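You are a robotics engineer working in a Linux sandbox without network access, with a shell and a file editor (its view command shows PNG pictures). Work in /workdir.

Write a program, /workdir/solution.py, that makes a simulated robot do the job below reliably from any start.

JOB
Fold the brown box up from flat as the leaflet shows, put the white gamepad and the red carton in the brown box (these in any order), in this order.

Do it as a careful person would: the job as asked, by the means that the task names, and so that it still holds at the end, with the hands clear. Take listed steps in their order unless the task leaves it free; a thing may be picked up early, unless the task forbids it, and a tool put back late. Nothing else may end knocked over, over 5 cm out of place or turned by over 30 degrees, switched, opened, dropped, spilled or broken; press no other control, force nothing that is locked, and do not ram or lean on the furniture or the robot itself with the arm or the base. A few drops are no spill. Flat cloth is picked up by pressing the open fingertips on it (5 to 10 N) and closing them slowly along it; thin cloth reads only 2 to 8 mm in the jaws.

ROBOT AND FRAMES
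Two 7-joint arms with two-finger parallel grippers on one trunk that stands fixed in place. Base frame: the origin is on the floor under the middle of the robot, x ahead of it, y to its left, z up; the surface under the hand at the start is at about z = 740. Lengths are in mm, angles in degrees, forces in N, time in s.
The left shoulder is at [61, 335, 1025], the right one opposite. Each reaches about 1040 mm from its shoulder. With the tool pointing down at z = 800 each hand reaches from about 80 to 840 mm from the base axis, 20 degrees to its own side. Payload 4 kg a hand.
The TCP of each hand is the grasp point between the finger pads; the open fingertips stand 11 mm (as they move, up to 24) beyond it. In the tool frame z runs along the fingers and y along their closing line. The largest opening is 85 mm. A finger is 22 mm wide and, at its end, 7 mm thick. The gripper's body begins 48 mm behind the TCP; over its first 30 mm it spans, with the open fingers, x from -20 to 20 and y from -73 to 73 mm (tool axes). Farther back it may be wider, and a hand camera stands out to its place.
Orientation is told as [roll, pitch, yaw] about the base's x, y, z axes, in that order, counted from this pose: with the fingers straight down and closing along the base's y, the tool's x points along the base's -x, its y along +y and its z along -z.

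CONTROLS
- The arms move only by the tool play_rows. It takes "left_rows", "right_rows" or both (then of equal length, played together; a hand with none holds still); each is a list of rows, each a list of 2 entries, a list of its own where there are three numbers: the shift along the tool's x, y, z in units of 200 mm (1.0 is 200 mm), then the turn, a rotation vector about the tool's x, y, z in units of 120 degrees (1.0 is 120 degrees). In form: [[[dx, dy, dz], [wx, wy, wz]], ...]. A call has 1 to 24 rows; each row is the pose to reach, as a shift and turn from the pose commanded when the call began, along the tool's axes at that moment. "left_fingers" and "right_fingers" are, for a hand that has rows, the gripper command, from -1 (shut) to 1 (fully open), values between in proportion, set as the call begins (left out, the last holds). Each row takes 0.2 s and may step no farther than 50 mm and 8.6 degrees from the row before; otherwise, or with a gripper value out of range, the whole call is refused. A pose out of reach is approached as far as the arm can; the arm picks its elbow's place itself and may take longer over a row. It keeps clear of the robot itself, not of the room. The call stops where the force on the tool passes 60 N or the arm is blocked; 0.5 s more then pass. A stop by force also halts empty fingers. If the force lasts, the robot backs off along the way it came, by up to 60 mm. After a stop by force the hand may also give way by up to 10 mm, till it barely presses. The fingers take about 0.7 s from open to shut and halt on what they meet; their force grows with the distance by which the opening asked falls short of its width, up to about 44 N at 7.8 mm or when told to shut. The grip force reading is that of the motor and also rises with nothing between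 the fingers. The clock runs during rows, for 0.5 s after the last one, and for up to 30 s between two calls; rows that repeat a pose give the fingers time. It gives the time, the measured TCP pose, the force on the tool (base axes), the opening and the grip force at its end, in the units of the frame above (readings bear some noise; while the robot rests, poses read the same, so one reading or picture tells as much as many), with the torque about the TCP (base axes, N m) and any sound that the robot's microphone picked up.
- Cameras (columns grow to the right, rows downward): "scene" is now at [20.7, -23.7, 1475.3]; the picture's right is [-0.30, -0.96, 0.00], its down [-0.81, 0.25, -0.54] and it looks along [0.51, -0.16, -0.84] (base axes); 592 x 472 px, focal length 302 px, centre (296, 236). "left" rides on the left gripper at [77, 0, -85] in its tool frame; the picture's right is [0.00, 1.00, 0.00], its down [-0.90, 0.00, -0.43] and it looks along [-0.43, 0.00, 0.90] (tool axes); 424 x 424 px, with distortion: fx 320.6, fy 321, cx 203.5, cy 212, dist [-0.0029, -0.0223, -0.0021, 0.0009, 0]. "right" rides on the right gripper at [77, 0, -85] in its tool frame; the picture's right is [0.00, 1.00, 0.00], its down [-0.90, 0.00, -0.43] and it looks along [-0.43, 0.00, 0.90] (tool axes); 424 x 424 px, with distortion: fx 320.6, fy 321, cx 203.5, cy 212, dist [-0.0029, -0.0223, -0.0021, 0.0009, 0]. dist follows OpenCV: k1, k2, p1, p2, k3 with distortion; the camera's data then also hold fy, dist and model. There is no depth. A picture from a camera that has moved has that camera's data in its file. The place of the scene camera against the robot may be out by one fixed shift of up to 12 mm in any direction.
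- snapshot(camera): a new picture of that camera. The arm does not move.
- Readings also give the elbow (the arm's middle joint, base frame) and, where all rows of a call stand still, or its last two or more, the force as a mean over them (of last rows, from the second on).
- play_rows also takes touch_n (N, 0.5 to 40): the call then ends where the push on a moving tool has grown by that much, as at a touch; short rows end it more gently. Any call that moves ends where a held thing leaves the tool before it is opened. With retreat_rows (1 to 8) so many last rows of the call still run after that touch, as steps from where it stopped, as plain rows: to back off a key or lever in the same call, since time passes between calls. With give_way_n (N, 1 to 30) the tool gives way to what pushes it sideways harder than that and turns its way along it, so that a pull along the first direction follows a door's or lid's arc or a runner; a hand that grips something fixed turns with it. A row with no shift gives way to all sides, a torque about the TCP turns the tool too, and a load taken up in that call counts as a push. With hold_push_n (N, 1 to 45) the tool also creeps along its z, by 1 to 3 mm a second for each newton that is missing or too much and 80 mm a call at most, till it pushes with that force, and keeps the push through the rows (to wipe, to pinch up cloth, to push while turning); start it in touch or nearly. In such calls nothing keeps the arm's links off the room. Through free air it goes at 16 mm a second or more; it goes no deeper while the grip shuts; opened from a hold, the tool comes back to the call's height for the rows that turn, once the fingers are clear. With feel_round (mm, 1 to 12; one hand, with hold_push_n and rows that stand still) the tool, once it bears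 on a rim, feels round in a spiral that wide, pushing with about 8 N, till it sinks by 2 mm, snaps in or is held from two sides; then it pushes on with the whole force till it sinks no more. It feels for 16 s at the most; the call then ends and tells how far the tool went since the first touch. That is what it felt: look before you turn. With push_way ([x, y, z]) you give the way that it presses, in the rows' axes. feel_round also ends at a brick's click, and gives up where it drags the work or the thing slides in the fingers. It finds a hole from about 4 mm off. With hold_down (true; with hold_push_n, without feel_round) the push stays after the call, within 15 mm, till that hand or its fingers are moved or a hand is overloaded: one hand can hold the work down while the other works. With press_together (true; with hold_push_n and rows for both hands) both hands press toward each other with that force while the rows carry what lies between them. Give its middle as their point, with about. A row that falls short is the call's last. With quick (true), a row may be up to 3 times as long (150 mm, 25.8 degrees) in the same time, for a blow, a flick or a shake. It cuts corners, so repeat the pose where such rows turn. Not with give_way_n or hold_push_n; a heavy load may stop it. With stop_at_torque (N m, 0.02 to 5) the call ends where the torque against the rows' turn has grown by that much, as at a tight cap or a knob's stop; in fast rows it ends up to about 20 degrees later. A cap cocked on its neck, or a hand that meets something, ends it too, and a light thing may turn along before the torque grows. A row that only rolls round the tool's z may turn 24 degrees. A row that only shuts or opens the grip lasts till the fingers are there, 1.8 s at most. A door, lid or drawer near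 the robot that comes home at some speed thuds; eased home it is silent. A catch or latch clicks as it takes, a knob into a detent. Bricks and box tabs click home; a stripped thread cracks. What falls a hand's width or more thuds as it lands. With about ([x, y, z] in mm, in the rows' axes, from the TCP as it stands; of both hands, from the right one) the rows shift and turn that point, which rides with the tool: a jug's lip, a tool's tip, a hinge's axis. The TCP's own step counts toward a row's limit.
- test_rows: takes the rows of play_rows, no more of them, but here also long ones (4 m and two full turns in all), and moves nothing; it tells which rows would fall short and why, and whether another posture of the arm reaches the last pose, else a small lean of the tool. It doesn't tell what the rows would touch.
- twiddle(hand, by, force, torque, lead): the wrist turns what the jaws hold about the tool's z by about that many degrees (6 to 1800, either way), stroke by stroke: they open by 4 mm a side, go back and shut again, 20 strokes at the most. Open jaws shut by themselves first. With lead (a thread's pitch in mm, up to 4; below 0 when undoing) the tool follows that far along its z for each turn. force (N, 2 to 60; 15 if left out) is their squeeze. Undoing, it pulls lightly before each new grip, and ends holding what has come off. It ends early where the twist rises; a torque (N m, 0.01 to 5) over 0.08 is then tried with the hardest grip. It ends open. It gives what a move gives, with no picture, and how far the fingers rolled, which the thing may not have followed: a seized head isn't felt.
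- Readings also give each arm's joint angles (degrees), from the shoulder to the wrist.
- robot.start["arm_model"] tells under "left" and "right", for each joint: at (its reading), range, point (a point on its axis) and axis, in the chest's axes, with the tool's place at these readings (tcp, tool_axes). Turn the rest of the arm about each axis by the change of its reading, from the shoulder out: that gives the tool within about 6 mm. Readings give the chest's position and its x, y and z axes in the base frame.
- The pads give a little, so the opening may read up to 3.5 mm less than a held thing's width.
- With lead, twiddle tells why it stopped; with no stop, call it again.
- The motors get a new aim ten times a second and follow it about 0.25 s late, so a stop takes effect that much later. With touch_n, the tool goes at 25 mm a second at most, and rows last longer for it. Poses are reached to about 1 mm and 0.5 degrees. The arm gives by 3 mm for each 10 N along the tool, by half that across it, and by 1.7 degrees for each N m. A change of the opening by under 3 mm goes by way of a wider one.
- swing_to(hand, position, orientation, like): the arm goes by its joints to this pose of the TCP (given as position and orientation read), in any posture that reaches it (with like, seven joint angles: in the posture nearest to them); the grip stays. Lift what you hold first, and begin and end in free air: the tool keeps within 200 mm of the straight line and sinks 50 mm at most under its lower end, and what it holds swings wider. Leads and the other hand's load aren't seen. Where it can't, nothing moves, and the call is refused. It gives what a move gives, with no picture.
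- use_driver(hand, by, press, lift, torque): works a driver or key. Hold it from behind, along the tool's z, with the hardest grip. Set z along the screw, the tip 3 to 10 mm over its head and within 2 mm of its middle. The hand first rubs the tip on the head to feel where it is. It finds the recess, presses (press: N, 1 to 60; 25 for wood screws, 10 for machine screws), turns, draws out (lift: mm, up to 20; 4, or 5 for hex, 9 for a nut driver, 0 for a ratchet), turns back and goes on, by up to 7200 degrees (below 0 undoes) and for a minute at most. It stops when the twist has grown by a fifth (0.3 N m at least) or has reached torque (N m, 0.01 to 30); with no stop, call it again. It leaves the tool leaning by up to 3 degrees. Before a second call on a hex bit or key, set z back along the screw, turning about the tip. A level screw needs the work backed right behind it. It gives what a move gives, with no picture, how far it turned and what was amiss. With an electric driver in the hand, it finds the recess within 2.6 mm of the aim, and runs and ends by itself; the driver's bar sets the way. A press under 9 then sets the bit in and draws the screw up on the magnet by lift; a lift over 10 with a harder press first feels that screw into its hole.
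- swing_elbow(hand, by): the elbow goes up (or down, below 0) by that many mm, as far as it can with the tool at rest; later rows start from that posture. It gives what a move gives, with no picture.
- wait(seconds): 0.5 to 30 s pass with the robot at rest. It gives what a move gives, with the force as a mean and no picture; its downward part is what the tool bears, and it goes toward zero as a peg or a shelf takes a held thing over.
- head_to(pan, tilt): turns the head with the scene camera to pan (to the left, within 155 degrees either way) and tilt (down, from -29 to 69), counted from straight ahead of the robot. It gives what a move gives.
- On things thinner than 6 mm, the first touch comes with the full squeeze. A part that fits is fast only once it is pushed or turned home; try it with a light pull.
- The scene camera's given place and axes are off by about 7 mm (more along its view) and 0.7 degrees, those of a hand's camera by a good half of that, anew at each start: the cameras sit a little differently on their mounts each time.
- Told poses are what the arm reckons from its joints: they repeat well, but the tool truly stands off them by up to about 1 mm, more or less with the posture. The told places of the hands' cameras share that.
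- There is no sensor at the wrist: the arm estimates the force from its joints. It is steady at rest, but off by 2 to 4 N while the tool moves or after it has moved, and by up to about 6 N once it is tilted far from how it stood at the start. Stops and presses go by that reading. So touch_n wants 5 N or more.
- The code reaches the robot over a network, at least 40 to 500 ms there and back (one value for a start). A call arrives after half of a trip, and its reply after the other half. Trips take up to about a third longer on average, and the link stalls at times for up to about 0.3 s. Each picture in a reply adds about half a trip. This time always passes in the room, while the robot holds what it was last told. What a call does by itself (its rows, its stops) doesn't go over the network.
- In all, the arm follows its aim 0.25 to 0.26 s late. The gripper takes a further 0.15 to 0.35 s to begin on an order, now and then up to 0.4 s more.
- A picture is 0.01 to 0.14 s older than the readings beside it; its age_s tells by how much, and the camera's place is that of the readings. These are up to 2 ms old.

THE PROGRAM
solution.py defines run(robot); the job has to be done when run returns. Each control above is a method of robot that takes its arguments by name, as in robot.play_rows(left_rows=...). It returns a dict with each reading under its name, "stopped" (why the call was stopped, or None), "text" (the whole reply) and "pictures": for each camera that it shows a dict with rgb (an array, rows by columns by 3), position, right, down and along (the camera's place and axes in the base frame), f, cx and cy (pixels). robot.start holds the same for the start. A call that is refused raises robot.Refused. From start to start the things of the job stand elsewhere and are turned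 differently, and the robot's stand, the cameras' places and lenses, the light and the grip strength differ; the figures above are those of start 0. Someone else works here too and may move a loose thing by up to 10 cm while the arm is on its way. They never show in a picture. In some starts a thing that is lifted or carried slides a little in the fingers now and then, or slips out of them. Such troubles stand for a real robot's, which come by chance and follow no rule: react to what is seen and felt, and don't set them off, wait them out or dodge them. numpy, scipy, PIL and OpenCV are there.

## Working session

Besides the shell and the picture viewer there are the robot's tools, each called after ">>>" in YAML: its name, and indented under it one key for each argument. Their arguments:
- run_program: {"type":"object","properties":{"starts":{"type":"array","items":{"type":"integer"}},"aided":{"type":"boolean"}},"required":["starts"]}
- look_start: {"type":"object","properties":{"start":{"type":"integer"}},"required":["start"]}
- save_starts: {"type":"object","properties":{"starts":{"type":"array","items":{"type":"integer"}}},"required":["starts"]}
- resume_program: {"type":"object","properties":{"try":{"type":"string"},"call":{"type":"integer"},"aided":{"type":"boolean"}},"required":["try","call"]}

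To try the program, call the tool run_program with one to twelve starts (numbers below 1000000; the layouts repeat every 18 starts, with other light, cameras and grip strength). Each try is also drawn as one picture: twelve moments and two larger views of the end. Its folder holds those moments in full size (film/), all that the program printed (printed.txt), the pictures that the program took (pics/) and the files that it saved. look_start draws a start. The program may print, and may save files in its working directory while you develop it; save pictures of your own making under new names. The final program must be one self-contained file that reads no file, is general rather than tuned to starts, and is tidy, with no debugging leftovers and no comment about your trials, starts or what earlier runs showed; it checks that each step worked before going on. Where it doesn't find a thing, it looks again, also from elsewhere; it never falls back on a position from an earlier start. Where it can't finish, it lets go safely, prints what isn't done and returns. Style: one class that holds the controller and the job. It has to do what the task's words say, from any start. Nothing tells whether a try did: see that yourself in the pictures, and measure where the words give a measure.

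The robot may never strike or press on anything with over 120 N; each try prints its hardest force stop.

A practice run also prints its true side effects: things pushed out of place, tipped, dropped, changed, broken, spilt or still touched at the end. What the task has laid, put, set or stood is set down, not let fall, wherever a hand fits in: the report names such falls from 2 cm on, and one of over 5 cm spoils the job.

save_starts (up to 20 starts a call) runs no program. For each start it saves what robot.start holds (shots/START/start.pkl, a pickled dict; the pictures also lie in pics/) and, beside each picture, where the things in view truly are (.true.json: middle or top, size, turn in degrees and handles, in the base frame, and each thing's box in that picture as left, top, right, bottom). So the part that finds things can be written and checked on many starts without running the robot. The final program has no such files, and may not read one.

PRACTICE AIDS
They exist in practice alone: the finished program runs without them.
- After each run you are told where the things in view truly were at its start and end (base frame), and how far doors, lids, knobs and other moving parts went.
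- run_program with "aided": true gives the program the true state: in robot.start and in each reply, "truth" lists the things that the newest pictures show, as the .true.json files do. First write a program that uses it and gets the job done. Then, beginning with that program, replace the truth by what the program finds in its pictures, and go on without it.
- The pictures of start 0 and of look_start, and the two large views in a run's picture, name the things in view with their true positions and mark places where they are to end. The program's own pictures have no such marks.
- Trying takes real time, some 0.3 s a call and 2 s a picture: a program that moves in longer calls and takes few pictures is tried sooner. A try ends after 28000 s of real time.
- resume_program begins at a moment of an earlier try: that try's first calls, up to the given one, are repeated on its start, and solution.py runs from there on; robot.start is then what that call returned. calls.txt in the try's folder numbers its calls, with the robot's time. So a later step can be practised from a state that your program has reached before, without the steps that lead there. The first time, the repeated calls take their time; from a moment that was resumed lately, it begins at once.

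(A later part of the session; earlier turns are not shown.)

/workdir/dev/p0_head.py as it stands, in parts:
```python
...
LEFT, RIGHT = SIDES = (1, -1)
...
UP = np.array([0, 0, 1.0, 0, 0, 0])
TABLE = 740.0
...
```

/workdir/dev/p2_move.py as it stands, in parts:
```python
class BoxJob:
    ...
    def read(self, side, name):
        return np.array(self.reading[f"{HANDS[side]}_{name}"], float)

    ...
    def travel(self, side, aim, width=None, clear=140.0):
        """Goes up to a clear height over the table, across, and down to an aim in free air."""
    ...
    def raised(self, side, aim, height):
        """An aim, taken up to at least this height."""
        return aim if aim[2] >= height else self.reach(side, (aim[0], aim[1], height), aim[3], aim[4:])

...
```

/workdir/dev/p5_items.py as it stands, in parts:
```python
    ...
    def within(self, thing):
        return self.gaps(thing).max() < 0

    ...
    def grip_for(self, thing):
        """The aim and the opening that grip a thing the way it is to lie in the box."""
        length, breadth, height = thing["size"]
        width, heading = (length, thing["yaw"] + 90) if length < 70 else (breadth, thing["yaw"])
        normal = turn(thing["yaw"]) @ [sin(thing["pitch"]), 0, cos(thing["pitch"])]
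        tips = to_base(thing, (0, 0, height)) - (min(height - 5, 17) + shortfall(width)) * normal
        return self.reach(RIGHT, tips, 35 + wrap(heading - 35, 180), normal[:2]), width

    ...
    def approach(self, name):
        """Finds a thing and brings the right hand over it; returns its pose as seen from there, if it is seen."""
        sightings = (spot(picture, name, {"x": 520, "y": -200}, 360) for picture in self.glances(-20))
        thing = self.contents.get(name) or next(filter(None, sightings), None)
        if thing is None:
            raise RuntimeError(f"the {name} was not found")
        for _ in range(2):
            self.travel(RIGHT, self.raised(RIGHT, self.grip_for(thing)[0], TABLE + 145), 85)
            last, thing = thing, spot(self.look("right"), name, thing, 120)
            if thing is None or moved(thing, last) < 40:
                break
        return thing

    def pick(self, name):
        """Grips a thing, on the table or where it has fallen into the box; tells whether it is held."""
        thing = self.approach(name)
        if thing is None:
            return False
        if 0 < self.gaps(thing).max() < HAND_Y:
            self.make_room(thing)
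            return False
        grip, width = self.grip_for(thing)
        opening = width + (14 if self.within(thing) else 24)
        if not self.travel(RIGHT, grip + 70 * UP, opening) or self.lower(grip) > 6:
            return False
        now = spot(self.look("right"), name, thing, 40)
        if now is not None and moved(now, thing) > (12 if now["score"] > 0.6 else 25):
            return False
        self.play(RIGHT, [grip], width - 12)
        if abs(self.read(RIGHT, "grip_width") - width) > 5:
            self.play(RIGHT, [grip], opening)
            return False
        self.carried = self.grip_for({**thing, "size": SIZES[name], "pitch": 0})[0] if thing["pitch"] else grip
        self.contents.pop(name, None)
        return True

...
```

```bash
cd /workdir && cat dev/p4_fold.py; cat dev/mk.sh dev/exp_setup.py dev/exp_drop2.py
```

```text
    # ------------------------------------------------------- holding the box down

    def press(self, side, x, y, brace):
        """Presses shut fingers on the base, braced against a push from the side given as brace, if any.

        The hand leans away from the other one; on the middle line it also turns its narrow side to it."""
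        above = self.at(side, (x, y, 13), side * 90 * (x == 0), (0, side * sin(22 if x else 13)))
        close_by = self.holder == side and abs(above[3] - self.aim[side][3]) < 20
        if self.holder == side:
            self.let_go()
        else:
            self.withdraw()
        self.holder = side
        if not self.travel(side, above, 0, clear=13 if close_by else 120):
            return False
        touch, way = above - 9 * UP, np.array([brace / 5, 0, -1])
        force = min(38, 31 / np.linalg.norm(self.pushing(side, touch, way) - touch))    # more lag counts as blocked
        if self.play(side, [touch] * 2 + [self.pushing(side, touch, force * way)] * 3, step=16):
            return False
        force = float(np.clip(self.read(side, "contact_force")[2], 15, 40))
        down = (-tool_pose(above)[1][2]).tolist()
        stopped = self.play(side, [self.aim[side]] * 2, hold_push_n=force, hold_down=True, push_way=down)
        return not stopped and abs(self.tips(side)[2] - CARD) < 6

    def let_go(self):
        """Takes the holding hand's push away without dragging the box."""
        side, self.holder, self.stance = self.holder, None, None
        eased = np.r_[self.measured(side)[:3], self.aim[side][3:]]
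        self.play(side, [eased, eased + 12 * UP], step=10)
        self.settle(side, eased + 12 * UP)

    def withdraw(self):
        """Takes the holding hand, if there is one, up and out of the box."""
        side = self.holder
        if side:
            self.let_go()
            self.travel(side, self.lookout(side))

    def hold(self, side, x, y, brace=0):
        """Holds the box down at a place, and checks with the other hand's camera that it is there."""
        for attempt in range(5):
            if self.stance == (side, x, y, brace):
                if np.abs(self.tips(side)[:2] - [x, y]).max() < 8 and self.read(side, "contact_force")[2] > 14:
                    return
                self.withdraw()
            elif attempt:       # the other hand may have been in the way
                self.park(-side)
            if self.press(side, x, y, brace):
                self.stance = (side, x, y, brace)
            else:
                self.withdraw()
            self.survey(-side)
        raise RuntimeError("the box can't be held down")

    # ----------------------------------------------------------------- folding

    def lift_edge(self, side, at, push, angles):
        """Slides shut fingers over the table against the cut edge of flat card, and takes that up by friction.

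        at(out, z, angle) is the aim that far outside and above the edge. Returns out and z as they were felt."""
        low, far = PAD_X * np.linalg.norm(at(0, 0)[4:]), push < 0
        against = self.pushing(side, at(2 if far else 0, low), (-6 if far else 6, 0, -3))
        if not self.travel(side, at(8, 12), 0):
            return None
        for gap in (8, 3):
            down = self.pushing(side, at(gap, low), (0, 0, -3))
            if self.play(side, [at(8, low + 5), at(gap, low + 3), down, down, against, against], step=5):
                return None
            felt = self.measured(side) - at(0, 0)
            out, z = felt[:2] @ (at(1, 0) - at(0, 0))[:2], felt[2]
            if far or out < 4.5:        # else the fingers have caught on the table's own edge
                break
        path = [self.pushing(side, at(out, z), (part * push, 0, -3)) for part in (0.8, 1, 1)]
        path += [self.pushing(side, at(out, z, angle), (push, 0, 2)) for angle in angles]
        return None if z > low + 4 or self.play(side, path) else (out, z)

    def lift_wall(self, sx, side, y, heading, push):
        """Lifts a long wall, slowly lest the base come along, and lets it sink back: it stays a little raised."""
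        def at(out, z, angle=0):
            x = HALF_X + (WALL + out) * cos(angle) + PAD_X
            return self.at(side, (sx * x, y, z + (WALL - 9) * sin(angle)), heading)

        return (self.lift_edge(side, at, -sx * push, (*range(2, 25, 2), 27, 30, 33, 36, 40, 45, 50))
                and not self.play(side, [at(7, 45), at(7, 20), at(7, 5)]))

    def bend_wall(self, sx, side, y, attempt):
        """Raises a long wall and holds it far over, so that it springs back upright."""
        heading = self.inward(side, sx, [(sx * 150, y, 0), (sx * 20, y + side * 40, 0)])

        def at(x, z, aside=0):
            return self.at(side, (sx * x, y + side * aside, z), heading)

        up = [self.pushing(side, at(HALF_X + PAD_X + 60 * cos(a), 57 * sin(a) - 11, a * a / 200),
                           (-sx * 9 * cos(a), 0, 2)) for a in (16, 22, 30, 42, 56, 70)]
        over = [at(HALF_X + PAD_X + 48 * cos(a) + HINGE_Z * sin(a), HINGE_Z + 48 * sin(a) - HINGE_Z * cos(a), 40)
                for a in (85, 100, 115, 130, 145, 157)]
        if self.box["wall", sx] > 50:
            ready = self.travel(side, at(146, 5), 0)
        else:       # at the near wall there is room to push nearly in line with the holding hand
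            ready = self.lift_wall(sx, side, y - side * 35 * (sx < 0), heading, (14, 16, 12)[attempt % 3])
        if ready and not self.play(side, [at(146, 5)] + up + over, step=15):
            self.call("wait", seconds=10)
            self.play(side, over[::-1] + [at(97, 44, 25), at(110, 38, 15)], step=20)

    def fold_wall(self, sx, attempt):
        """Folds a long wall up, with the hand and at the place where the table is clear and in easy reach."""
        def drawback(site):
            side, y = site
            stretch = np.linalg.norm(to_base(self.box, (sx * 140, y, 0))[:2] - self.shoulder[side][:2])
            return 3 * self.clutter(side, sx * 146, y) + abs(stretch - 450) / 400 + abs(side * y - 25) / 200

        side, y = sorted(((side, side * y) for side in SIDES for y in (0, 25, 50)), key=drawback)[attempt // 3]
        self.hold(-side, -sx * 35, y - side * 47, sx)
        self.bend_wall(sx, side, y, attempt)
        self.box.update({("wall", sx): 88, ("ear", sx, LEFT): -15, ("ear", sx, RIGHT): -15})
        self.survey(side, {("wall", sx): (0, 30, 55, 65, 75, 82, 88, 96), ("ear", sx, side): (0, -15)})
        return self.box["wall", sx] > 76

    def fold_ear(self, sx, sy, attempt):
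        """Swings an ear round, nearly on to its wall, so that it springs back across the end."""
        self.hold(-sy, 0, -sy * 40)
        points = [(sx * (HALF_X - 48 * sin(a)), sy * (EAR_Y + 48 * cos(a)), 26) for a in range(-62, 150, 15)]
        heading = self.inward(sy, sx, points)
        arc = [self.at(sy, point, heading) for point in points]
        if self.travel(sy, arc[0], 0) and not self.play(sy, arc):
            self.call("wait", seconds=3 + 2 * attempt)
            self.play(sy, arc[:-8:-1])
        self.box["ear", sx, sy] = 92
        self.survey(sy, {("ear", sx, sy): (-15, 92), ("wall", sx): (70, 79, 88)})
        self.box["ear", sx, sy] = ear_angle(self.views[sy], self.box, sx, sy)
        return self.box["ear", sx, sy] > 70

    def square_wall(self, sx, side, attempt):
        """Nudges a long wall in until its ears stand on the base; else they are too high for the ends."""
        self.hold(-side, 0, -side * 40)
        deepest = -4 - min(attempt, 4)
        points = [(sx * (HALF_X + HINGE_Z + PAD_X + out), side * 45, 42) for out in (28, deepest, deepest, deepest, 12)]
        heading = self.inward(side, sx, points)
        path = [self.at(side, point, heading) for point in points]
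        if self.travel(side, path[0], 0):
            self.play(side, path, step=8)
        self.box["wall", sx] = 88
        self.survey(side, {("wall", sx): (70, 79, 88)})
        return self.box["wall", sx] > 85 - attempt

    def raise_end(self, sy, attempt):
        """Bends an end up by friction on its side edge, so that it stays high enough to be pushed from behind."""
        if self.box["rise", sy] > 22:
            return True
        start = end_point(0, 0, 30)[0]

        def drawback(sx):
            return self.clutter(sy, sx * 84, sy * start) + np.linalg.norm(self.at(sy, (sx * 75, sy * start, 0))[4:])

        sx = sorted((-1, 1), key=drawback)[attempt // 3 % 2]
        self.hold(-sy, 0, sy * 35, sx)
        heading = self.inward(sy, sx, [(sx * 75, sy * start, 0), (sx * 75, sy * HALF_Y, 0)])

        def at(out, z, rise=0, under=0):
            u, height = end_point(rise, 0, 30 - 4 * min(1, rise / 30), under)
            x = 61.2 + PAD_X + out - rise / 60 - under / 8
            return self.at(sy, (sx * x, sy * u, z + max(height - HINGE_Z, under / 4)), heading, (sx * sin(under), 0))

        push = -sx * (8, 9.5, 7)[attempt % 3]      # a harder one turns the box under the holding hand
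        felt = self.lift_edge(sy, at, push, (*range(2, 19, 2), 21, 24, 28, 32, 36, 36))
        if felt:
            out, z = felt
            lower_hold = [at(out + 12, z, 36), at(out + 14, z, 6, 9)]
            lower_hold += [self.pushing(sy, at(out, z, 6, 9), (part * push, 0, 0)) for part in (-0.4, 0, 0.35, 0.7, 1)]
            lift = [self.pushing(sy, at(out, z, rise, 9), (push, 0, 2))
                    for rise in (15, 27, 40, 53, 66, 78, 86, 86, 86, 86, 70)]
            self.play(sy, lower_hold + lift + [at(out, z, 55, 9), at(out + 16, z, 55, 9)])
        self.survey(sy, {("rise", sy): range(0, 60, 7)})
        return self.box["rise", sy] > 22

    def straddle(self, sy, u, z, width=0.0, slant=0.0):
        """The aim that puts the inner fingertip u from the box's middle at height z, the hand slanting inward."""
        return self.at(sy, (0, sy * (u + width / 2), z - shortfall(width) + width / 2 * sin(slant)),
                       lean=(0, -sy * sin(slant)))

    def stand_end(self, sy):
        """Pushes a raised end upright and its inner wall level, ending with a finger on either side."""
        rises = np.linspace(min(self.box["rise", sy], 50) - 6, 90, 7)
        if self.box["roll", sy] > 60:       # bent already: the outer finger pushes, the inner one passes over
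            push = [self.at(sy, (0, sy * (HALF_Y + 66 * cos(a) - 43), 50 * sin(a) - 2), lean=(0, sy * 0.26))
                    for a in rises]
            return self.travel(sy, push[0], 85) and not self.play(sy, push, step=10)
        edge = [end_point(a, 0, INNER) for a in rises]
        push = [self.straddle(sy, u + PAD_Y + 1, max(z - 22, 7)) for u, z in [np.add(edge[0], (6, 0))] + edge]
        over = [self.straddle(sy, *end_point(90, roll, 41, off), 50)
                for roll, off in [(45, 6)] * 3 + [(70, 4), (90, 1.3)]]
        return self.travel(sy, push[0], 0) and not self.play(sy, push, step=15) and not self.play(sy, over, 50, step=8)

    def pinch(self, sy, aims, width):
        """Moves the straddling fingers and sets their opening; returns the opening reached."""
        for _ in range(2):      # card that slides in the fingers ends a call early
            if not self.play(sy, aims, width, step=6):
                break
        return self.read(sy, "grip_width")

    def roll_end(self, sy, rolls):
        """Rolls the inner wall down over the ears, until its tabs come near the base."""
        for roll in rolls:
            u, z = end_point(90, roll, 42, HINGE_Z)
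            width = min(HALF_Y + 3 - u, 50)
            self.pinch(sy, [self.straddle(sy, u, z, width)] * 3, width)

    def seat_end(self, sy):
        """Pinches an end's two walls together and draws the inner one down; tells whether they closed.

        The tabs jam on the base on their way. So each pinch begins aslant and ends upright, which lifts them."""
        shut, width = self.straddle(sy, HALF_Y - 7, 32, 9), 25.0
        for _ in range(12):
            slant = min(width - 7, 8)
            z = 32 - width * sin(slant)
            self.pinch(sy, [self.straddle(sy, HALF_Y - width, z, width + 9, slant)] * 2, width + 9)
            aslant = self.straddle(sy, HALF_Y + 3 - width, z, width + slant / 2, slant)
            width = self.pinch(sy, [aslant] * 3 + [(aslant + shut) / 2, shut, shut], 3)
            if width < 10.3:
                break
        if width < 13:
            drawn = self.straddle(sy, HALF_Y - 7, 26, 14, 9)
            self.pinch(sy, [drawn] * 2, 3)
            self.pinch(sy, [drawn - 2 * UP] * 2, 20)
        self.pinch(sy, [self.straddle(sy, HALF_Y - 22, 28, 40)] * 2, 40)
        return width < 13

    def lock_end(self, sy, attempt):
        """Rolls an end in, and presses on its top until the tabs are heard to click home."""
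        standing = self.box["rise", sy] > 80
        if not standing:
            self.insist(self.raise_end, sy)
            for sx in SIDES:
                if attempt or self.box["wall", sx] < 84:
                    self.insist(self.square_wall, sx, sy)
        self.hold(-sy, 0, -sy * 40)
        if standing:
            ready = self.travel(sy, self.straddle(sy, HALF_Y - 40, 70, 50), 50)
        else:
            self.clicks = 0
            ready = self.stand_end(sy)
        if ready:
            self.roll_end(sy, (140, 155) if standing else (105, 120, 140, 155))
            above = self.at(sy, (0, sy * (HALF_Y - 7), OUTER + 12))
            if self.seat_end(sy) and not self.play(sy, [above]) and not self.play(sy, [above], 0):
                self.play(sy, [above - (21 + min(attempt, 5)) * UP] * 8 + [above], step=5)
        self.box.update({("rise", sy): 90, ("roll", sy): 180})
        self.survey(sy, {("rise", sy): range(34, 91, 7), ("roll", sy): (0, 50, 105, 180)})
        return self.box["rise", sy] > 80 and self.clicks > 0

    @staticmethod
    def insist(step, *part):
        """Repeats a step until it is seen to have worked."""
        if not any(step(*part, attempt) for attempt in range(8)):
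            raise RuntimeError(f"the step '{step.__name__.replace('_', ' ')}' keeps failing")

    def fold_box(self):
        """Long walls up, ears in, ends up and over, as on the leaflet."""
        self.find_blank()
        for sx in (-1, 1):
            self.insist(self.fold_wall, sx)
        for sy in (-self.holder, self.holder):
            for sx in SIDES:
                self.insist(self.fold_ear, sx, sy)
        for sx in SIDES:
            self.insist(self.square_wall, sx, sy)
        for sy in (sy, -sy):
            self.insist(self.lock_end, sy)
        self.withdraw()
        self.park(LEFT)
        self.folded = True

#!/bin/bash
cd /workdir; cat dev/p?_*.py dev/aid.py - > solution.py; python3 -m py_compile solution.py

def setup(robot,cls=None):
    e=(cls or Dev)(robot)
    e.mounts.update({h:np.array(v) for h,v in {'left': [2.33, 0.53, 4.6, 0.59, -0.08, -0.14], 'right': [-0.19, 3.55, 17.29, 0.23, 0.22, -0.31]}.items()})
    e.box.update({'x':478,'y':-23,'yaw':-17,**{(p,s):v for s in SIDES for p,v in (('wall',88),('rise',90),('roll',180))},**{('ear',a,b):90 for a,b in CORNERS}})
    e.folded=True
    return e
class Dropper(Dev):
    def state(self,tag,name):
        self.tr(self.reading); t=self.T[name]; B=self.T['brown box']; b=dict(x=B['centre'][0],y=B['centre'][1],yaw=B['yaw']%180-90)
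        print(tag,name[:3],self.n,to_thing(b,t['centre']).round(),wrap(t['yaw']-b['yaw'],180),t['tilt'],file=self.out)
    def lay(self,name):
        if not DROPS[name]:
            ok=super().lay(name); print('  lay',ok,file=self.out); return ok
        x,y,dy=DROPS[name].pop(0); print('drop',x,y,dy,file=self.out)
        b=self.berth(name); self.carry(self.at(RIGHT,(x,y,b[2]-TABLE),b[3]-self.box['yaw']+dy))
        self.play(RIGHT,[self.aim[RIGHT]]*3,85); self.carried=None
        return False
    def put_in(self,name,attempt):
        ok=super().put_in(name,attempt); self.state(f'  {attempt} {ok}',name); return ok
def run(robot):
    out=sys.stdout; sys.stdout=open('log.txt','w',buffering=1)
    e=setup(robot,Dropper); e.out=out
    try: e.pack(); e.clear_hands()
    except Exception: traceback.print_exc(file=out)
    sys.stdout=out; print([e.packed(n) for n in SIZES])
```

```bash
cd /workdir && python3 - <<'E'
import re
p='dev/p5_items.py'; s=open(p).read()
old='''            self.travel(RIGHT, self.raised(RIGHT, self.grip_for(thing)[0], TABLE + 145), 85)
'''
new='''            upright, _ = self.grip_for({**thing, "pitch": 0})
            self.travel(RIGHT, self.raised(RIGHT, upright, max(TABLE + 145, upright[2] + 135)), 85)
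'''
assert old in s
open(p,'w').write(s.replace(old,new))
E
python3 - <<'E'
import math
TIP=24.2
def shortfall(width): return TIP + 33 - math.sqrt(57.5 ** 2 - (width / 2 - 5.5) ** 2)
for n,h,w in (('pad',21,52),('carton',31,60),('propped',55,52),('onend',60,34)):
    print(n,h-min(h-5,17)-shortfall(w))
E
(cat dev/exp_setup.py dev/exp_drop2.py; echo 'DROPS={GAMEPAD:[(-20,-118,25),(10,-88,15),(3,0,3)],CARTON:[(5,-135,15),(5,-70,5)]}') | dev/mk.sh; cat dev/aid.py
```

```text
pad 1.5215040742531656
carton 8.81922721455981
propped 34.521504074253166
onend 42.138264084013095

import pickle, traceback, sys
np.set_printoptions(precision=1, suppress=True, linewidth=200)
class Dev(BoxJob):
    n=0
    def tr(self, r):
        T=self.__dict__.setdefault('T',{})
        for t in r.get('truth',[]): T[t['name']]=t
        b=T.get('brown box')
        if not b: return None,{}
        box=np.array([*b['centre'][:2],b['yaw']%180-90]); A={}
        for n,t in T.items():
            if 'now' in t and 'brown' in n:
                l=turn(-box[2])@(np.array(t['pivot'])-[box[0],box[1],0]); sx=int(np.sign(l[0])); sy=int(np.sign(l[1]))
                k=self.__dict__.setdefault('K',{}).setdefault(n,('wall',sx) if n.endswith(('front wall','back wall')) else ('ear',sx,sy) if 'ear' in n else ('end',sy) if 'outer' in n else ('top',sy) if 'top' in n else ('in',sy))
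                A[k]=t['now']
        return box,A
    def fmt(self,A):
        g=lambda *k: round(A.get(k,0))
        if not A: return ''
        e=lambda s: f"{g('rise',s)} {g('roll',s)}" if ('rise',s) in A else f"{g('end',s)} {g('top',s)} {g('in',s)}"
        return f"F{g('wall',1)} N{g('wall',-1)} L[{g('ear',1,1)} {g('ear',-1,1)}|{e(1)}] R[{g('ear',1,-1)} {g('ear',-1,-1)}|{e(-1)}]".replace('|0 0 0]',']').replace('|0 0]',']').replace(' L[0 0]','').replace(' R[0 0]','')
    def err(self,box):
        if box is None or 'x' not in self.box: return ''
        return np.r_[to_thing(self.box,[box[0],box[1],740])[:2],wrap(box[2]-self.box['yaw'],180)]
    def log(self,side,tag):
        r=self.reading; box,A=self.tr(r)
        ex=['!'+l[:110] for l in r['text'].split('\n') if not l.startswith(('left','right','chest','head','time_s','stops so','hardest')) and 'changed by as' not in l]
        m=self.measured(side); has='x' in self.box; B=turn(-self.box['yaw']) if has else np.eye(3)
        print(f"{r['time_s']:.0f} {tag} {HANDS[side][0]}",self.tips(side) if has else m[:3],f"e{np.linalg.norm((m-self.aim[side])[:3]):.1f} F{B@self.read(side,'contact_force')} w{self.read(side,'grip_width')} q3 {self.read(side,'joint angles')[2]:.0f} q7 {self.read(side,'joint angles')[6]:.0f} el{self.read(side,'elbow')[1]:.0f}",self.fmt(A),self.err(box),*ex)
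    def play(self,side,*a,**k):
        r=super().play(side,*a,**k); st=[f.name for f in traceback.extract_stack(limit=4)]; self.side=side
        self.log(side,st[2] if st[2] not in('travel','settle') else st[2]+':'+st[1]); return r
    def swing(self,side,aim):
        r=super().swing(side,aim); st=[f.name for f in traceback.extract_stack(limit=4)]
        self.log(side,'swing:'+st[1]); return r
    def call(self,c,**k):
        assert self.reading['time_s']<self.robot.start['time_s']+950
        try: r=super().call(c,**k)
        except self.robot.Refused as x: print('  REFUSED',c,str(x)[:300]); raise
        if c=='swing_to':
            d=np.array(self.reading[k['hand']+'_joint angles'])-k['like']
            if abs(d).max()>5: print('  POSTURE',np.array(k['like']),d)
        return r
    def look(self,cam):
        self.call('snapshot',camera=cam); r=self.reading; picture=r['pictures'][cam]
        self.n+=1; self.last=box,A=self.tr(r)
        pickle.dump(dict(cam=cam,pic=picture,box=box,angles=A,T=self.T,prior=dict(self.box),mount=self.mounts[cam],t=self.reading['time_s'],by=[f.name for f in traceback.extract_stack(limit=5)]),open(f'look_{self.n:02d}.pkl','wb'))
        return remounted({**picture, **colour_maps(picture["rgb"])}, self.mounts[cam])
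    def survey(self,side,choices=None):
        super().survey(side,choices); box,A=self.last
        print('  LOOK',self.n,HANDS[side][0],f"t{self.reading['time_s']:.0f} s{self.box['score']:.2f}",self.err(box),'est',self.fmt(self.box),'true' if A else '',self.fmt(A))
    def find_blank(self):
        super().find_blank(); print('  CALIB',self.err(self.last[0]),self.mounts['left'],self.mounts['right'])
    def grip_for(self,thing):
        n=GAMEPAD if thing['size'][0]>100 else CARTON; t=self.T.get(n)
        print('  ITEM',self.n,n,np.array([thing[k] for k in('x','y','yaw')]),f"s{thing['score']:.2f}",t and (t['centre'],t['yaw'],t['tilt']))
        return super().grip_for(thing)
    def insist(self,step,*part):
        def logged(*a):
            ok=step(*a); print('STEP',step.__name__,a,ok,f"t{self.reading['time_s']:.0f}"); return ok
        logged.__name__=step.__name__
        super().insist(logged,*part)
```

>>> resume_program:
  try: "048_start58212"
  call: 201
  aided: true

```text
start 58212: the program ran to its end; ended at 825 s after 129 calls; force stops 0; side effects: return pad was dropped, not set down; return cells was dropped, not set down; white gamepad was let fall 8 cm into its place; red carton was let fall 6 cm into its place; picture: runs/056_start58212/film.png
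truly, at the start (base frame, mm): brown box middle [477.0, -23.0, 741.0], turned 73.0 degrees; white gamepad middle [464.0, -344.0, 752.0], turned 137.0 degrees; brown box inside top [473.0, -22.0, 743.0], turned 73.0 degrees; red carton middle [598.0, -240.0, 755.0], turned -177.0 degrees; brown box right outer wall middle [517.0, 111.0, 741.0], turned to 0.0 degrees (shut 90.0, open 0.0); brown box left inner wall middle [417.0, -223.0, 741.0], turned to 0.0 degrees (shut 90.0, open 0.0); brown box right wall top middle [527.0, 145.0, 741.0], turned to 0.0 degrees (shut 90.0, open 0.0); brown box right front ear middle [608.0, 79.0, 741.0], turned to 0.0 degrees (shut 90.0, open 0.0); brown box left front ear middle [531.0, -180.0, 741.0], turned to 0.0 degrees (shut 90.0, open 0.0); brown box left wall top middle [427.0, -190.0, 741.0], turned to 0.0 degrees (shut 90.0, open 0.0); brown box right inner wall middle [537.0, 178.0, 741.0], turned to 0.0 degrees (shut 90.0, open 0.0); brown box right back ear middle [423.0, 134.0, 741.0], turned to 0.0 degrees (shut 90.0, open 0.0); brown box front wall middle [571.0, -51.0, 741.0], turned to 0.0 degrees (shut 90.0, open 0.0); brown box left outer wall middle [437.0, -157.0, 741.0], turned to 0.0 degrees (shut 90.0, open 0.0); brown box back wall middle [383.0, 5.0, 741.0], turned to 0.0 degrees (shut 90.0, open 0.0); brown box left back ear middle [346.0, -124.0, 741.0], turned to 0.0 degrees (shut 90.0, open 0.0)
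truly, at the end (base frame, mm): brown box middle [500.0, 53.0, 741.0], turned 71.0 degrees; white gamepad middle [509.0, 53.0, 755.0], turned 71.0 degrees; brown box inside top [496.0, 54.0, 743.0], turned 71.0 degrees; red carton middle [473.0, -19.0, 760.0], turned 160.0 degrees; swab tube middle [405.0, 354.0, 780.0], turned -90.0 degrees; red tube cap middle [405.0, 291.0, 750.0], turned 90.0 degrees; brown box right wall top middle [533.0, 153.0, 804.0], turned to 90.5 degrees (shut 90.0, open 0.0); blue spray cap middle [405.0, 417.0, 753.0], turned 90.0 degrees; dusting brush middle [405.0, 480.0, 777.0], turned -90.0 degrees; brown box right outer wall middle [535.0, 156.0, 773.0], turned to 89.5 degrees (shut 90.0, open 0.0); brown box right inner wall middle [532.0, 149.0, 773.0], turned to 88.8 degrees (shut 90.0, open 0.0); black tray middle [570.0, 425.0, 754.0], turned -90.0 degrees; brown box left wall top middle [466.0, -47.0, 804.0], turned to 92.9 degrees (shut 90.0, open 0.0); pocket spray middle [405.0, 543.0, 783.0], turned -90.0 degrees; brown box back wall middle [436.0, 74.0, 773.0], turned to 89.0 degrees (shut 90.0, open 0.0); brown box left outer wall middle [465.0, -50.0, 773.0], turned to 89.6 degrees (shut 90.0, open 0.0)
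truly, parts that move: brown box right outer wall turns from 90 (shut) to 0 (open) degrees: 0 at the start, 0 to 89.5 on the way, 89.5 at the end; brown box left inner wall turns from 90 (shut) to 0 (open) degrees: 0 at the start, 0 to 86.5 on the way, 86.5 at the end; brown box right wall top turns from 90 (shut) to 0 (open) degrees: 0 at the start, 0 to 90.5 on the way, 90.5 at the end; brown box right front ear turns from 90 (shut) to 0 (open) degrees: 0 at the start, 0 to 89.6 on the way, 89.6 at the end; brown box left front ear turns from 90 (shut) to 0 (open) degrees: 0 at the start, 0 to 89.6 on the way, 89.6 at the end; brown box left wall top turns from 90 (shut) to 0 (open) degrees: 0 at the start, 0 to 93.1 on the way, 92.9 at the end; brown box right inner wall turns from 90 (shut) to 0 (open) degrees: 0 at the start, 0 to 88.8 on the way, 88.8 at the end; brown box right back ear turns from 90 (shut) to 0 (open) degrees: 0 at the start, 0 to 89.6 on the way, 89.6 at the end
drop -20 -118 25
  0 False whi 6 [ -33. -168.   12.] -46.0 0
  1 False whi 11 [ -29. -195.   12.] -45.0 0
drop 10 -88 15
  2 False whi 15 [  7. -49.  47.] -73.0 32
drop 3 0 3
  3 False whi 18 [ 8. -1. 15.] -90.0 0
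  4 True whi 20 [ 8. -1. 15.] 89.0 0
drop 5 -135 15
  0 False red 25 [   0. -138.   15.] 14.0 0
  1 False red 30 [   8. -193.   15.] 16.0 0
drop 5 -70 5
  2 False red 34 [ -7. -80.  20.] 1.0 90
  lay True
  3 True red 37 [ -2. -77.  20.] -1.0 90
[True, True]
```

```bash
cd /workdir && cp dev/v045/solution.py solution.py && cut -c1-150 runs/056_start58212/log.txt | sed 's/ F[0-9]* N[0-9]* L\[.*R\[[^]]*\]//; s/ q3.*el-*[0-9]*//' | grep -n "" | sed -n '38,150p' | cut -c1-130
```

```text
38:603 lower r [ -26.9 -190.1    1. ] e0.7 F[2.  1.7 2. ] w75.9 [ 2.6  4.  -0.1]
39:606 pick r [ -26.8 -190.     1.5] e0.7 F[2.2 0.1 2.2] w52.1 [ 2.6  4.  -0.1]
40:609 carry r [ 10.5 -87.7  93.3] e0.9 F[1.6 0.4 0.3] w52.1 [ 2.6  4.  -0.1]
41:611 lay r [ 10.4 -87.9  93.4] e0.8 F[ 1.4 -0.2  0.1] w85.3 [ 2.6  4.  -0.1]
42:612 travel:survey r [ 10.6 -87.9 139.9] e0.6 F[0.3 0.2 1.4] w85.3 [ 2.6  4.  -0.1]
43:621 swing:survey r [-35.7  -0.6 219.7] e1.0 F[1.3 1.2 1.3] w85.3 [ 2.6  4.  -0.1]
44:621 travel:survey r [-35.7  -0.6 219.7] e1.0 F[1.3 1.2 1.3] w85.3 [ 2.6  4.  -0.1]
45:  LOOK 15 r t621 s0.95 [ 2.8  3.2 -0.1] est
46:STEP put_in ('white gamepad', 2) False t621
47:  ITEM 15 white gamepad [474.4 -41.   88. ] s0.83 ([476.0, -46.0, 787.0], 89.0, 32)
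48:622 travel:approach r [-35.4  -1.4 219.8] e0.9 F[1.1 0.4 1. ] w85.3 [ 2.8  3.2 -0.1]
49:630 swing:approach r [  6.  -42.7 170. ] e0.8 F[1.6 1.  1. ] w85.3 [ 2.8  3.2 -0.1]
50:630 travel:approach r [  6.  -42.7 170. ] e0.8 F[1.6 1.  1. ] w85.3 [ 2.8  3.2 -0.1]
51:  ITEM 16 white gamepad [476.2 -41.9  88. ] s0.80 ([476.0, -46.0, 787.0], 89.0, 32)
52:634 travel:pick r [ 10.7 -53.  107.7] e0.7 F[2.5 0.1 1.1] w65.9 [ 2.8  3.2 -0.1]
53:638 lower r [ 10.9 -53.5  38. ] e0.9 F[2.8 1.  1. ] w65.9 [ 2.8  3.2 -0.1]
54:639 pick r [ 10.8 -53.3  38.3] e0.8 F[2.5 0.8 2. ] w54.0 [ 2.8  3.2 -0.1]
55:  ITEM 17 white gamepad [476.2 -41.9  88. ] s0.80 ([476.0, -46.0, 787.0], 89.0, 32)
56:642 carry r [ 3.  -0.7 93.8] e0.7 F[ 0.3 -1.3  0.9] w54.0 [ 2.8  3.2 -0.1]
57:644 lay r [ 3.1 -0.6 94.2] e0.6 F[ 2.3  0.4 -0.4] w85.3 [ 1.8  2.9 -0.1]
58:646 travel:survey r [  2.4  -0.3 139.2] e1.1 F[ 1.6  1.5 -0.5] w85.3 [ 1.8  2.9 -0.1]
59:652 swing:survey r [-35.3  -0.2 219.8] e0.4 F[ 1.5 -0.9 -0.2] w85.3 [ 1.8  2.9 -0.1]
60:652 travel:survey r [-35.3  -0.2 219.8] e0.4 F[ 1.5 -0.9 -0.2] w85.3 [ 1.8  2.9 -0.1]
61:  LOOK 18 r t652 s1.00 [ 2.7  2.9 -0.1] est
62:STEP put_in ('white gamepad', 3) False t652
63:  ITEM 18 white gamepad [488.7   0.2  72. ] s0.81 ([491.0, 0.0, 755.0], 72.0, 0)
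64:654 travel:approach r [-34.4  -0.3 219.8] e0.4 F[ 1.  -1.1  1.2] w85.3 [ 2.7  2.9 -0.1
65:661 swing:approach r [  7.6   1.  144.4] e1.0 F[ 1.1 -0.9  1.8] w85.3 [ 2.7  2.9 -0.1]
66:661 travel:approach r [  7.6   1.  144.4] e1.0 F[ 1.1 -0.9  1.8] w85.3 [ 2.7  2.9 -0.1]
67:  ITEM 19 white gamepad [490.3  -1.4  71. ] s0.82 ([491.0, 0.0, 755.0], 72.0, 0)
68:664 travel:pick r [ 9.8  0.1 71.4] e0.6 F[0.8 0.8 1. ] w66.4 [ 2.7  2.9 -0.1]
69:668 lower r [ 9.5  0.3 12.1] e0.0 F[1.6 0.6 1.5] w66.4 [ 2.7  2.9 -0.1]
70:669 lower r [10.4 -0.1 10.9] e0.0 F[ 1.3 -0.5  2. ] w66.4 [4.6 3.5 0.9]
71:671 travel:survey r [ 10.8  -0.1 141. ] e1.1 F[ 2.9  0.6 -0.3] w85.3 [4.6 3.5 0.9]
72:677 swing:survey r [-35.5  -0.4 219.8] e0.7 F[ 0.6 -2.2  0.5] w85.3 [4.6 3.5 0.9]
73:677 travel:survey r [-35.5  -0.4 219.8] e0.7 F[ 0.6 -2.2  0.5] w85.3 [4.6 3.5 0.9]
74:  LOOK 20 r t677 s0.99 [2.4 3.4 0.8] est
75:STEP put_in ('white gamepad', 4) True t677
76:  ITEM 21 red carton [ 600.4 -245.7   -1.3] s0.93 ([598.0, -240.0, 755.0], -177.0, 0)
77:681 travel:approach r [-37.8  -0.4 219.7] e0.7 F[ 0.8 -2.6  0. ] w85.3 [2.4 3.4 0.8]
78:690 swing:approach r [ 187.1 -198.2  144.9] e0.3 F[2.1 0.5 1. ] w85.3 [2.4 3.4 0.8]
79:690 travel:approach r [ 187.1 -198.2  144.9] e0.3 F[2.1 0.5 1. ] w85.3 [2.4 3.4 0.8]
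80:  ITEM 22 red carton [ 596.7 -240.6    3.3] s0.97 ([598.0, -240.0, 755.0], -177.0, 0)
81:692 travel:pick r [ 181.7 -195.1   78.4] e0.8 F[ 1.6  0.1 -0.1] w85.3 [2.4 3.4 0.8]
82:696 lower r [ 182.1 -195.1    8.4] e0.6 F[2.4 0.9 0.1] w85.3 [2.4 3.4 0.8]
83:698 pick r [ 182.1 -195.     8.6] e0.4 F[2.3 1.  1.2] w59.9 [2.4 3.4 0.8]
84:701 carry r [   4.4 -135.3  101.3] e0.7 F[ 2.3 -0.1 -0.1] w59.9 [2.4 3.4 0.8]
85:703 lay r [   4.5 -135.3  101.2] e0.6 F[2.4 0.4 1.3] w85.3 [2.4 3.4 0.8] !heard: thud
86:704 travel:survey r [   4.2 -135.1  140.6] e1.0 F[0.8 0.2 0.4] w85.3 [2.4 3.4 0.8]
87:712 swing:survey r [-35.8  -0.6 219.8] e1.1 F[ 1.1 -0.3  0.5] w85.3 [2.4 3.4 0.8]
88:712 travel:survey r [-35.8  -0.6 219.8] e1.1 F[ 1.1 -0.3  0.5] w85.3 [2.4 3.4 0.8]
89:  LOOK 24 r t712 s0.98 [2.3 3.3 0.8] est
90:715 travel:look_inside r [ 19.7 -59.9 209.9] e0.4 F[1.4 0.1 1.7] w85.3 [2.3 3.3 0.8]
91:STEP put_in ('red carton', 0) False t715
92:  ITEM 26 red carton [ 445.5 -134.   176.5] s0.97 ([446.0, -129.0, 755.0], 177.0, 0)
93:718 travel:approach r [ 19.7 -59.9 210.1] e0.4 F[ 1.6 -0.1  1.6] w85.3 [2.3 3.3 0.8]
94:725 swing:approach r [   5.4 -139.5  144.9] e0.2 F[2.8 1.6 1.2] w85.3 [2.3 3.3 0.8]
95:725 travel:approach r [   5.4 -139.5  144.9] e0.2 F[2.8 1.6 1.2] w85.3 [2.3 3.3 0.8]
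96:727 travel:make_room r [   5.5 -139.5  144.8] e0.2 F[2.8 1.6 0.6] w0.0 [2.3 3.3 0.8]
97:734 swing:make_room r [ -0.3  72.2 140.1] e0.8 F[ 0.8 -0.2  0.3] w0.0 [2.3 3.3 0.8]
98:736 travel:make_room r [-0.3 72.8 39.9] e0.4 F[0.6 0.2 2.4] w0.0 [2.3 3.3 0.8]
99:741 make_room r [-0.6 72.7 39.8] e0.7 F[1.7 1.2 0.2] w0.0 [ 0.4 58.4 -1.2]
100:742 travel:survey r [ -0.   72.5 140.5] e0.7 F[ 1.3 -0.1  0.4] w81.5 [ 0.4 58.4 -1.2]
101:744 swing:survey r [-35.4  -0.2 219.8] e0.5 F[0.2 0.7 1.3] w85.3 [ 0.4 58.4 -1.2]
102:744 travel:survey r [-35.4  -0.2 219.8] e0.5 F[0.2 0.7 1.3] w85.3 [ 0.4 58.4 -1.2]
103:747 travel:survey r [-35.5  -0.5 219.8] e0.7 F[0.7 0.4 0.3] w85.3 [1.8 4.4 0.2]
104:  LOOK 29 r t747 s1.00 [2.6 3.3 0.3] est
105:750 travel:look_inside r [ 19.7 -60.2 210.2] e0.4 F[1.5 0.7 0.1] w85.3 [2.6 3.3 0.3]
106:STEP put_in ('red carton', 1) False t750
107:  ITEM 31 red carton [ 446.4 -133.9   -4.2] s1.00 ([446.0, -129.0, 755.0], 177.0, 0)
108:753 travel:approach r [ 19.7 -60.2 210.2] e0.4 F[ 1.8 -0.3  0.2] w85.3 [2.6 3.3 0.3]
109:760 swing:approach r [  13.5 -194.7  144.8] e0.8 F[ 1.6  1.5 -1. ] w85.3 [2.6 3.3 0.3]
110:760 travel:approach r [  13.5 -194.7  144.8] e0.8 F[ 1.6  1.5 -1. ] w85.3 [2.6 3.3 0.3]
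111:  ITEM 32 red carton [ 445.  -129.5   -2.9] s1.00 ([446.0, -129.0, 755.0], 177.0, 0)
112:762 travel:pick r [  10.4 -190.8   78.4] e0.9 F[2.4 0.5 0.7] w85.3 [2.6 3.3 0.3]
113:766 lower r [  11.6 -189.5    9.5] e1.1 F[1.1 0.7 1.1] w85.3 [2.6 3.3 0.3]
114:768 pick r [  11.3 -189.6    9.3] e0.8 F[1.2 1.2 0.4] w59.9 [2.6 3.3 0.3]
115:771 carry r [  4.6 -70.1 101.8] e0.6 F[0.8 2.  0.2] w59.9 [2.6 3.3 0.3]
116:773 lay r [  4.5 -69.9 101.9] e0.8 F[ 1.2  2.3 -0.3] w85.3 [2.7 0.2 0.3]
117:775 travel:survey r [  4.6 -69.8 139.2] e0.9 F[0.4 1.  1. ] w85.3 [2.7 0.2 0.3]
118:782 swing:survey r [-35.3   0.2 219. ] e1.0 F[ 1.2 -0.3 -0.4] w85.3 [2.7 0.2 0.3]
119:782 travel:survey r [-35.3   0.2 219. ] e1.0 F[ 1.2 -0.3 -0.4] w85.3 [2.7 0.2 0.3]
120:  LOOK 34 r t782 s1.00 [3.  2.6 0.3] est
121:STEP put_in ('red carton', 2) False t782
122:  ITEM 34 red carton [463.4 -21.3 161.8] s0.94 ([467.0, -20.0, 760.0], 162.0, 90)
123:784 travel:approach r [-34.8   2.7 218.9] e1.1 F[ 0.8 -0.1  0.3] w85.3 [3.  2.6 0.3]
124:790 swing:approach r [ -7.2 -79.7 144.7] e0.4 F[ 3.   1.3 -0.2] w85.3 [3.  2.6 0.3]
125:790 travel:approach r [ -7.2 -79.7 144.7] e0.4 F[ 3.   1.3 -0.2] w85.3 [3.  2.6 0.3]
126:  ITEM 35 red carton [464.6 -24.8 163.7] s1.00 ([467.0, -20.0, 760.0], 162.0, 90)
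127:794 travel:pick r [ -4.6 -82.4  78.2] e0.7 F[ 0.7 -0.1  0.5] w74.0 [3.  2.6 0.3]
128:797 lower r [ -4.6 -82.5  13.3] e0.0 F[2.4 0.1 0.8] w74.5 [3.  2.6 0.3]
129:799 pick r [ -5.1 -81.1  13.2] e4.6 F[1.3 0.2 7.9] w60.5 [3.  2.6 0.3]
130:802 carry r [ -0.  -78.7 101.5] e0.3 F[ 1.3  0.5 -1.6] w60.5 [3.  2.6 0.3]
131:806 lower r [  0.2 -78.6  13.4] e0.0 F[1.9 1.6 0.6] w60.5 [3.  2.6 0.3]
132:807 release r [  0.2 -78.4  13.4] e0.1 F[2.  1.5 0.5] w67.2 [3.  2.6 0.3]
133:809 release r [ -0.3 -78.8  83.8] e0.6 F[ 1.9  1.4 -0.7] w67.2 [3.  2.6 0.3]
134:811 travel:survey r [ -0.2 -78.2 140.2] e0.6 F[ 1.1  0.8 -0.3] w85.3 [3.  2.6 0.3]
135:818 swing:survey r [-35.1   0.1 219.4] e0.6 F[ 0.9 -0.7  0.4] w85.3 [3.  2.6 0.3]
136:818 travel:survey r [-35.1   0.1 219.4] e0.6 F[ 0.9 -0.7  0.4] w85.3 [3.  2.6 0.3]
137:  LOOK 37 r t818 s1.00 [2.8 3.3 0.1] est
138:STEP put_in ('red carton', 3) True t818
139:820 travel:park l [-138.2  226.3  279.8] e0.3 F[2.6 0.8 0. ] w0.0 [2.8 3.3 0.1]
140:825 swing:park r [  64.7 -359.7  279.1] e1.0 F[ 3.   0.4 -0.5] w85.3 [2.8 3.3 0.1]
141:825 travel:park r [  64.7 -359.7  279.1] e1.0 F[ 3.   0.4 -0.5] w85.3 [2.8 3.3 0.1]
```

View /workdir/runs/056_start58212/film.png

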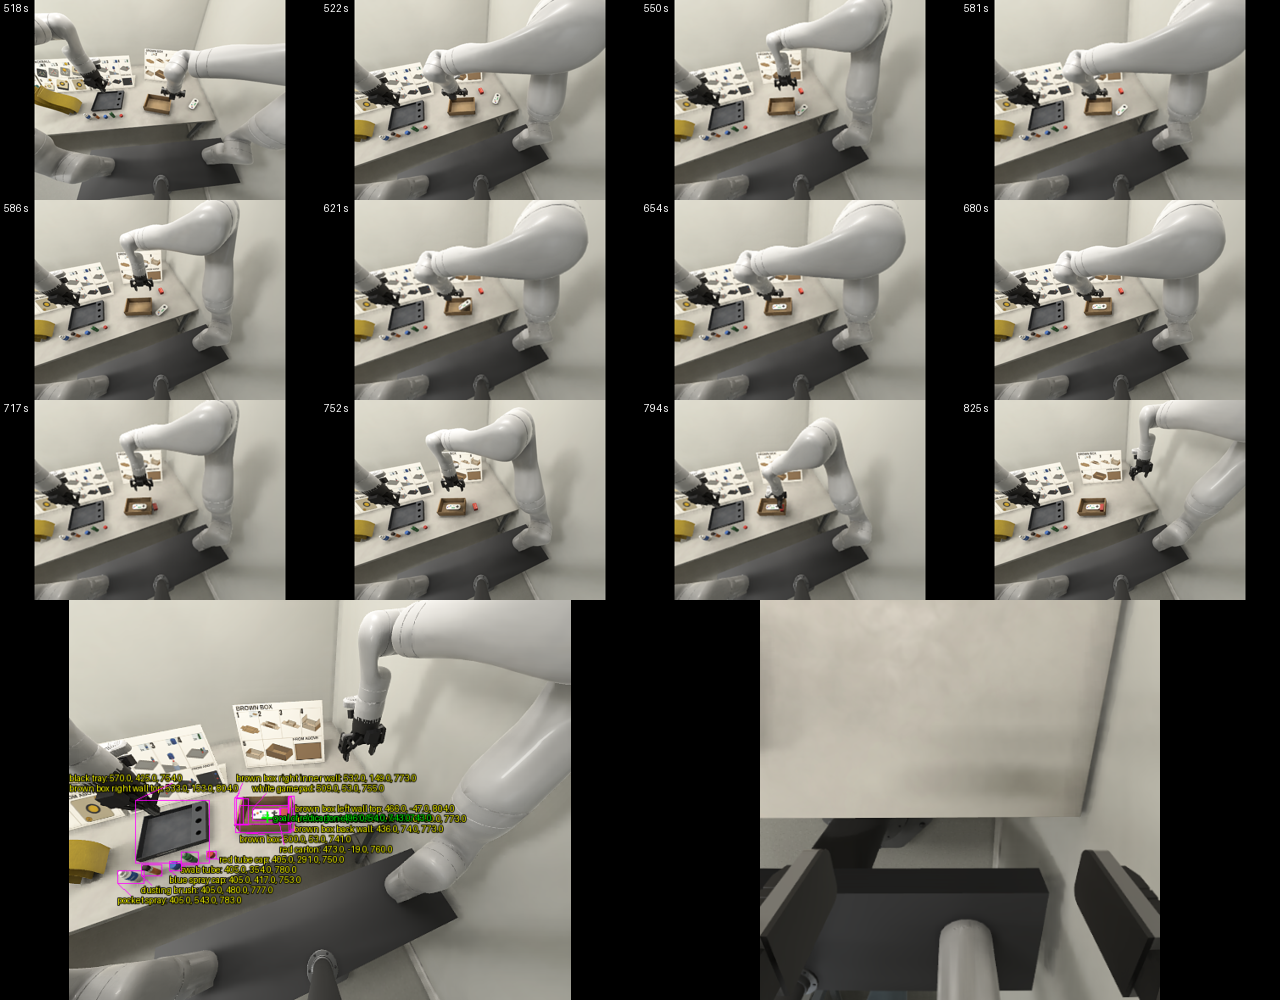

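```bash
cd /workdir && python3 - <<'E'
p='dev/p5_items.py'; s=open(p).read()
old='''        opening = width + (14 if self.within(thing) else 24)
'''
new='''        grip, opening = (grip + 6 * UP, width + 14) if self.within(thing) else (grip, width + 24)
'''
assert old in s
open(p,'w').write(s.replace(old,new))
E
cat dev/t_lean.py | head -50; ls runs/048_start58212/pics | tail -24; nproc
```

```text
import sys,pickle,glob,numpy as np
sys.path.insert(0,'/tmp'); import new as s
from multiprocessing import Pool
def one(f):
    d=pickle.load(open(f,'rb')); t=d['T'].get(s.GAMEPAD)
    if not t or not ({'look_inside','pick','<genexpr>','run','truth'}&set(d['by'][-4:])): return
    p=s.remounted({**d['pic'],**s.colour_maps(d['pic']['rgb'])},d['mount'])
    r=s.match(p,'colours',s.gamepad_face(3),3,(*t['centre'][:2],762),70,range(0,360,10))
    g=s.fit_gamepad(p,r); P=s.PROPPED; s.PROPPED=0; g0=s.fit_gamepad(p,r); s.PROPPED=P
    return f[5:].replace('_start',' ').replace('/look_',' ')[:-4],d['cam'],t['tilt'],round(r['score'],2),round(g0['score'],2),round(g['score'],2),g['pitch'],round(np.hypot(g['x']-t['centre'][0],g['y']-t['centre'][1])),round(s.wrap(g['yaw']-t['yaw'],180))
if __name__=='__main__':
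    fs=sorted(f for a in sys.argv[1:] for f in glob.glob(f'runs/{a}_*/look_*.pkl'))
    R=[r for r in Pool().map(one,fs) if r]
    print(len(R),'looks; flat & seen',sum(r[2]<10 and r[3]>=.5 for r in R))
    for r in R:
        if r[2]>10 or (r[6] and r[3]>=.42): print(r)
206_right.json
206_right.png
211_right.json
211_right.png
232_right.json
232_right.png
239_right.json
239_right.png
241_scene.json
241_scene.png
244_right.json
244_right.png
247_right.json
247_right.png
256_right.json
256_right.png
258_scene.json
258_scene.png
261_right.json
261_right.png
264_right.json
264_right.png
273_right.json
273_right.png
2
```

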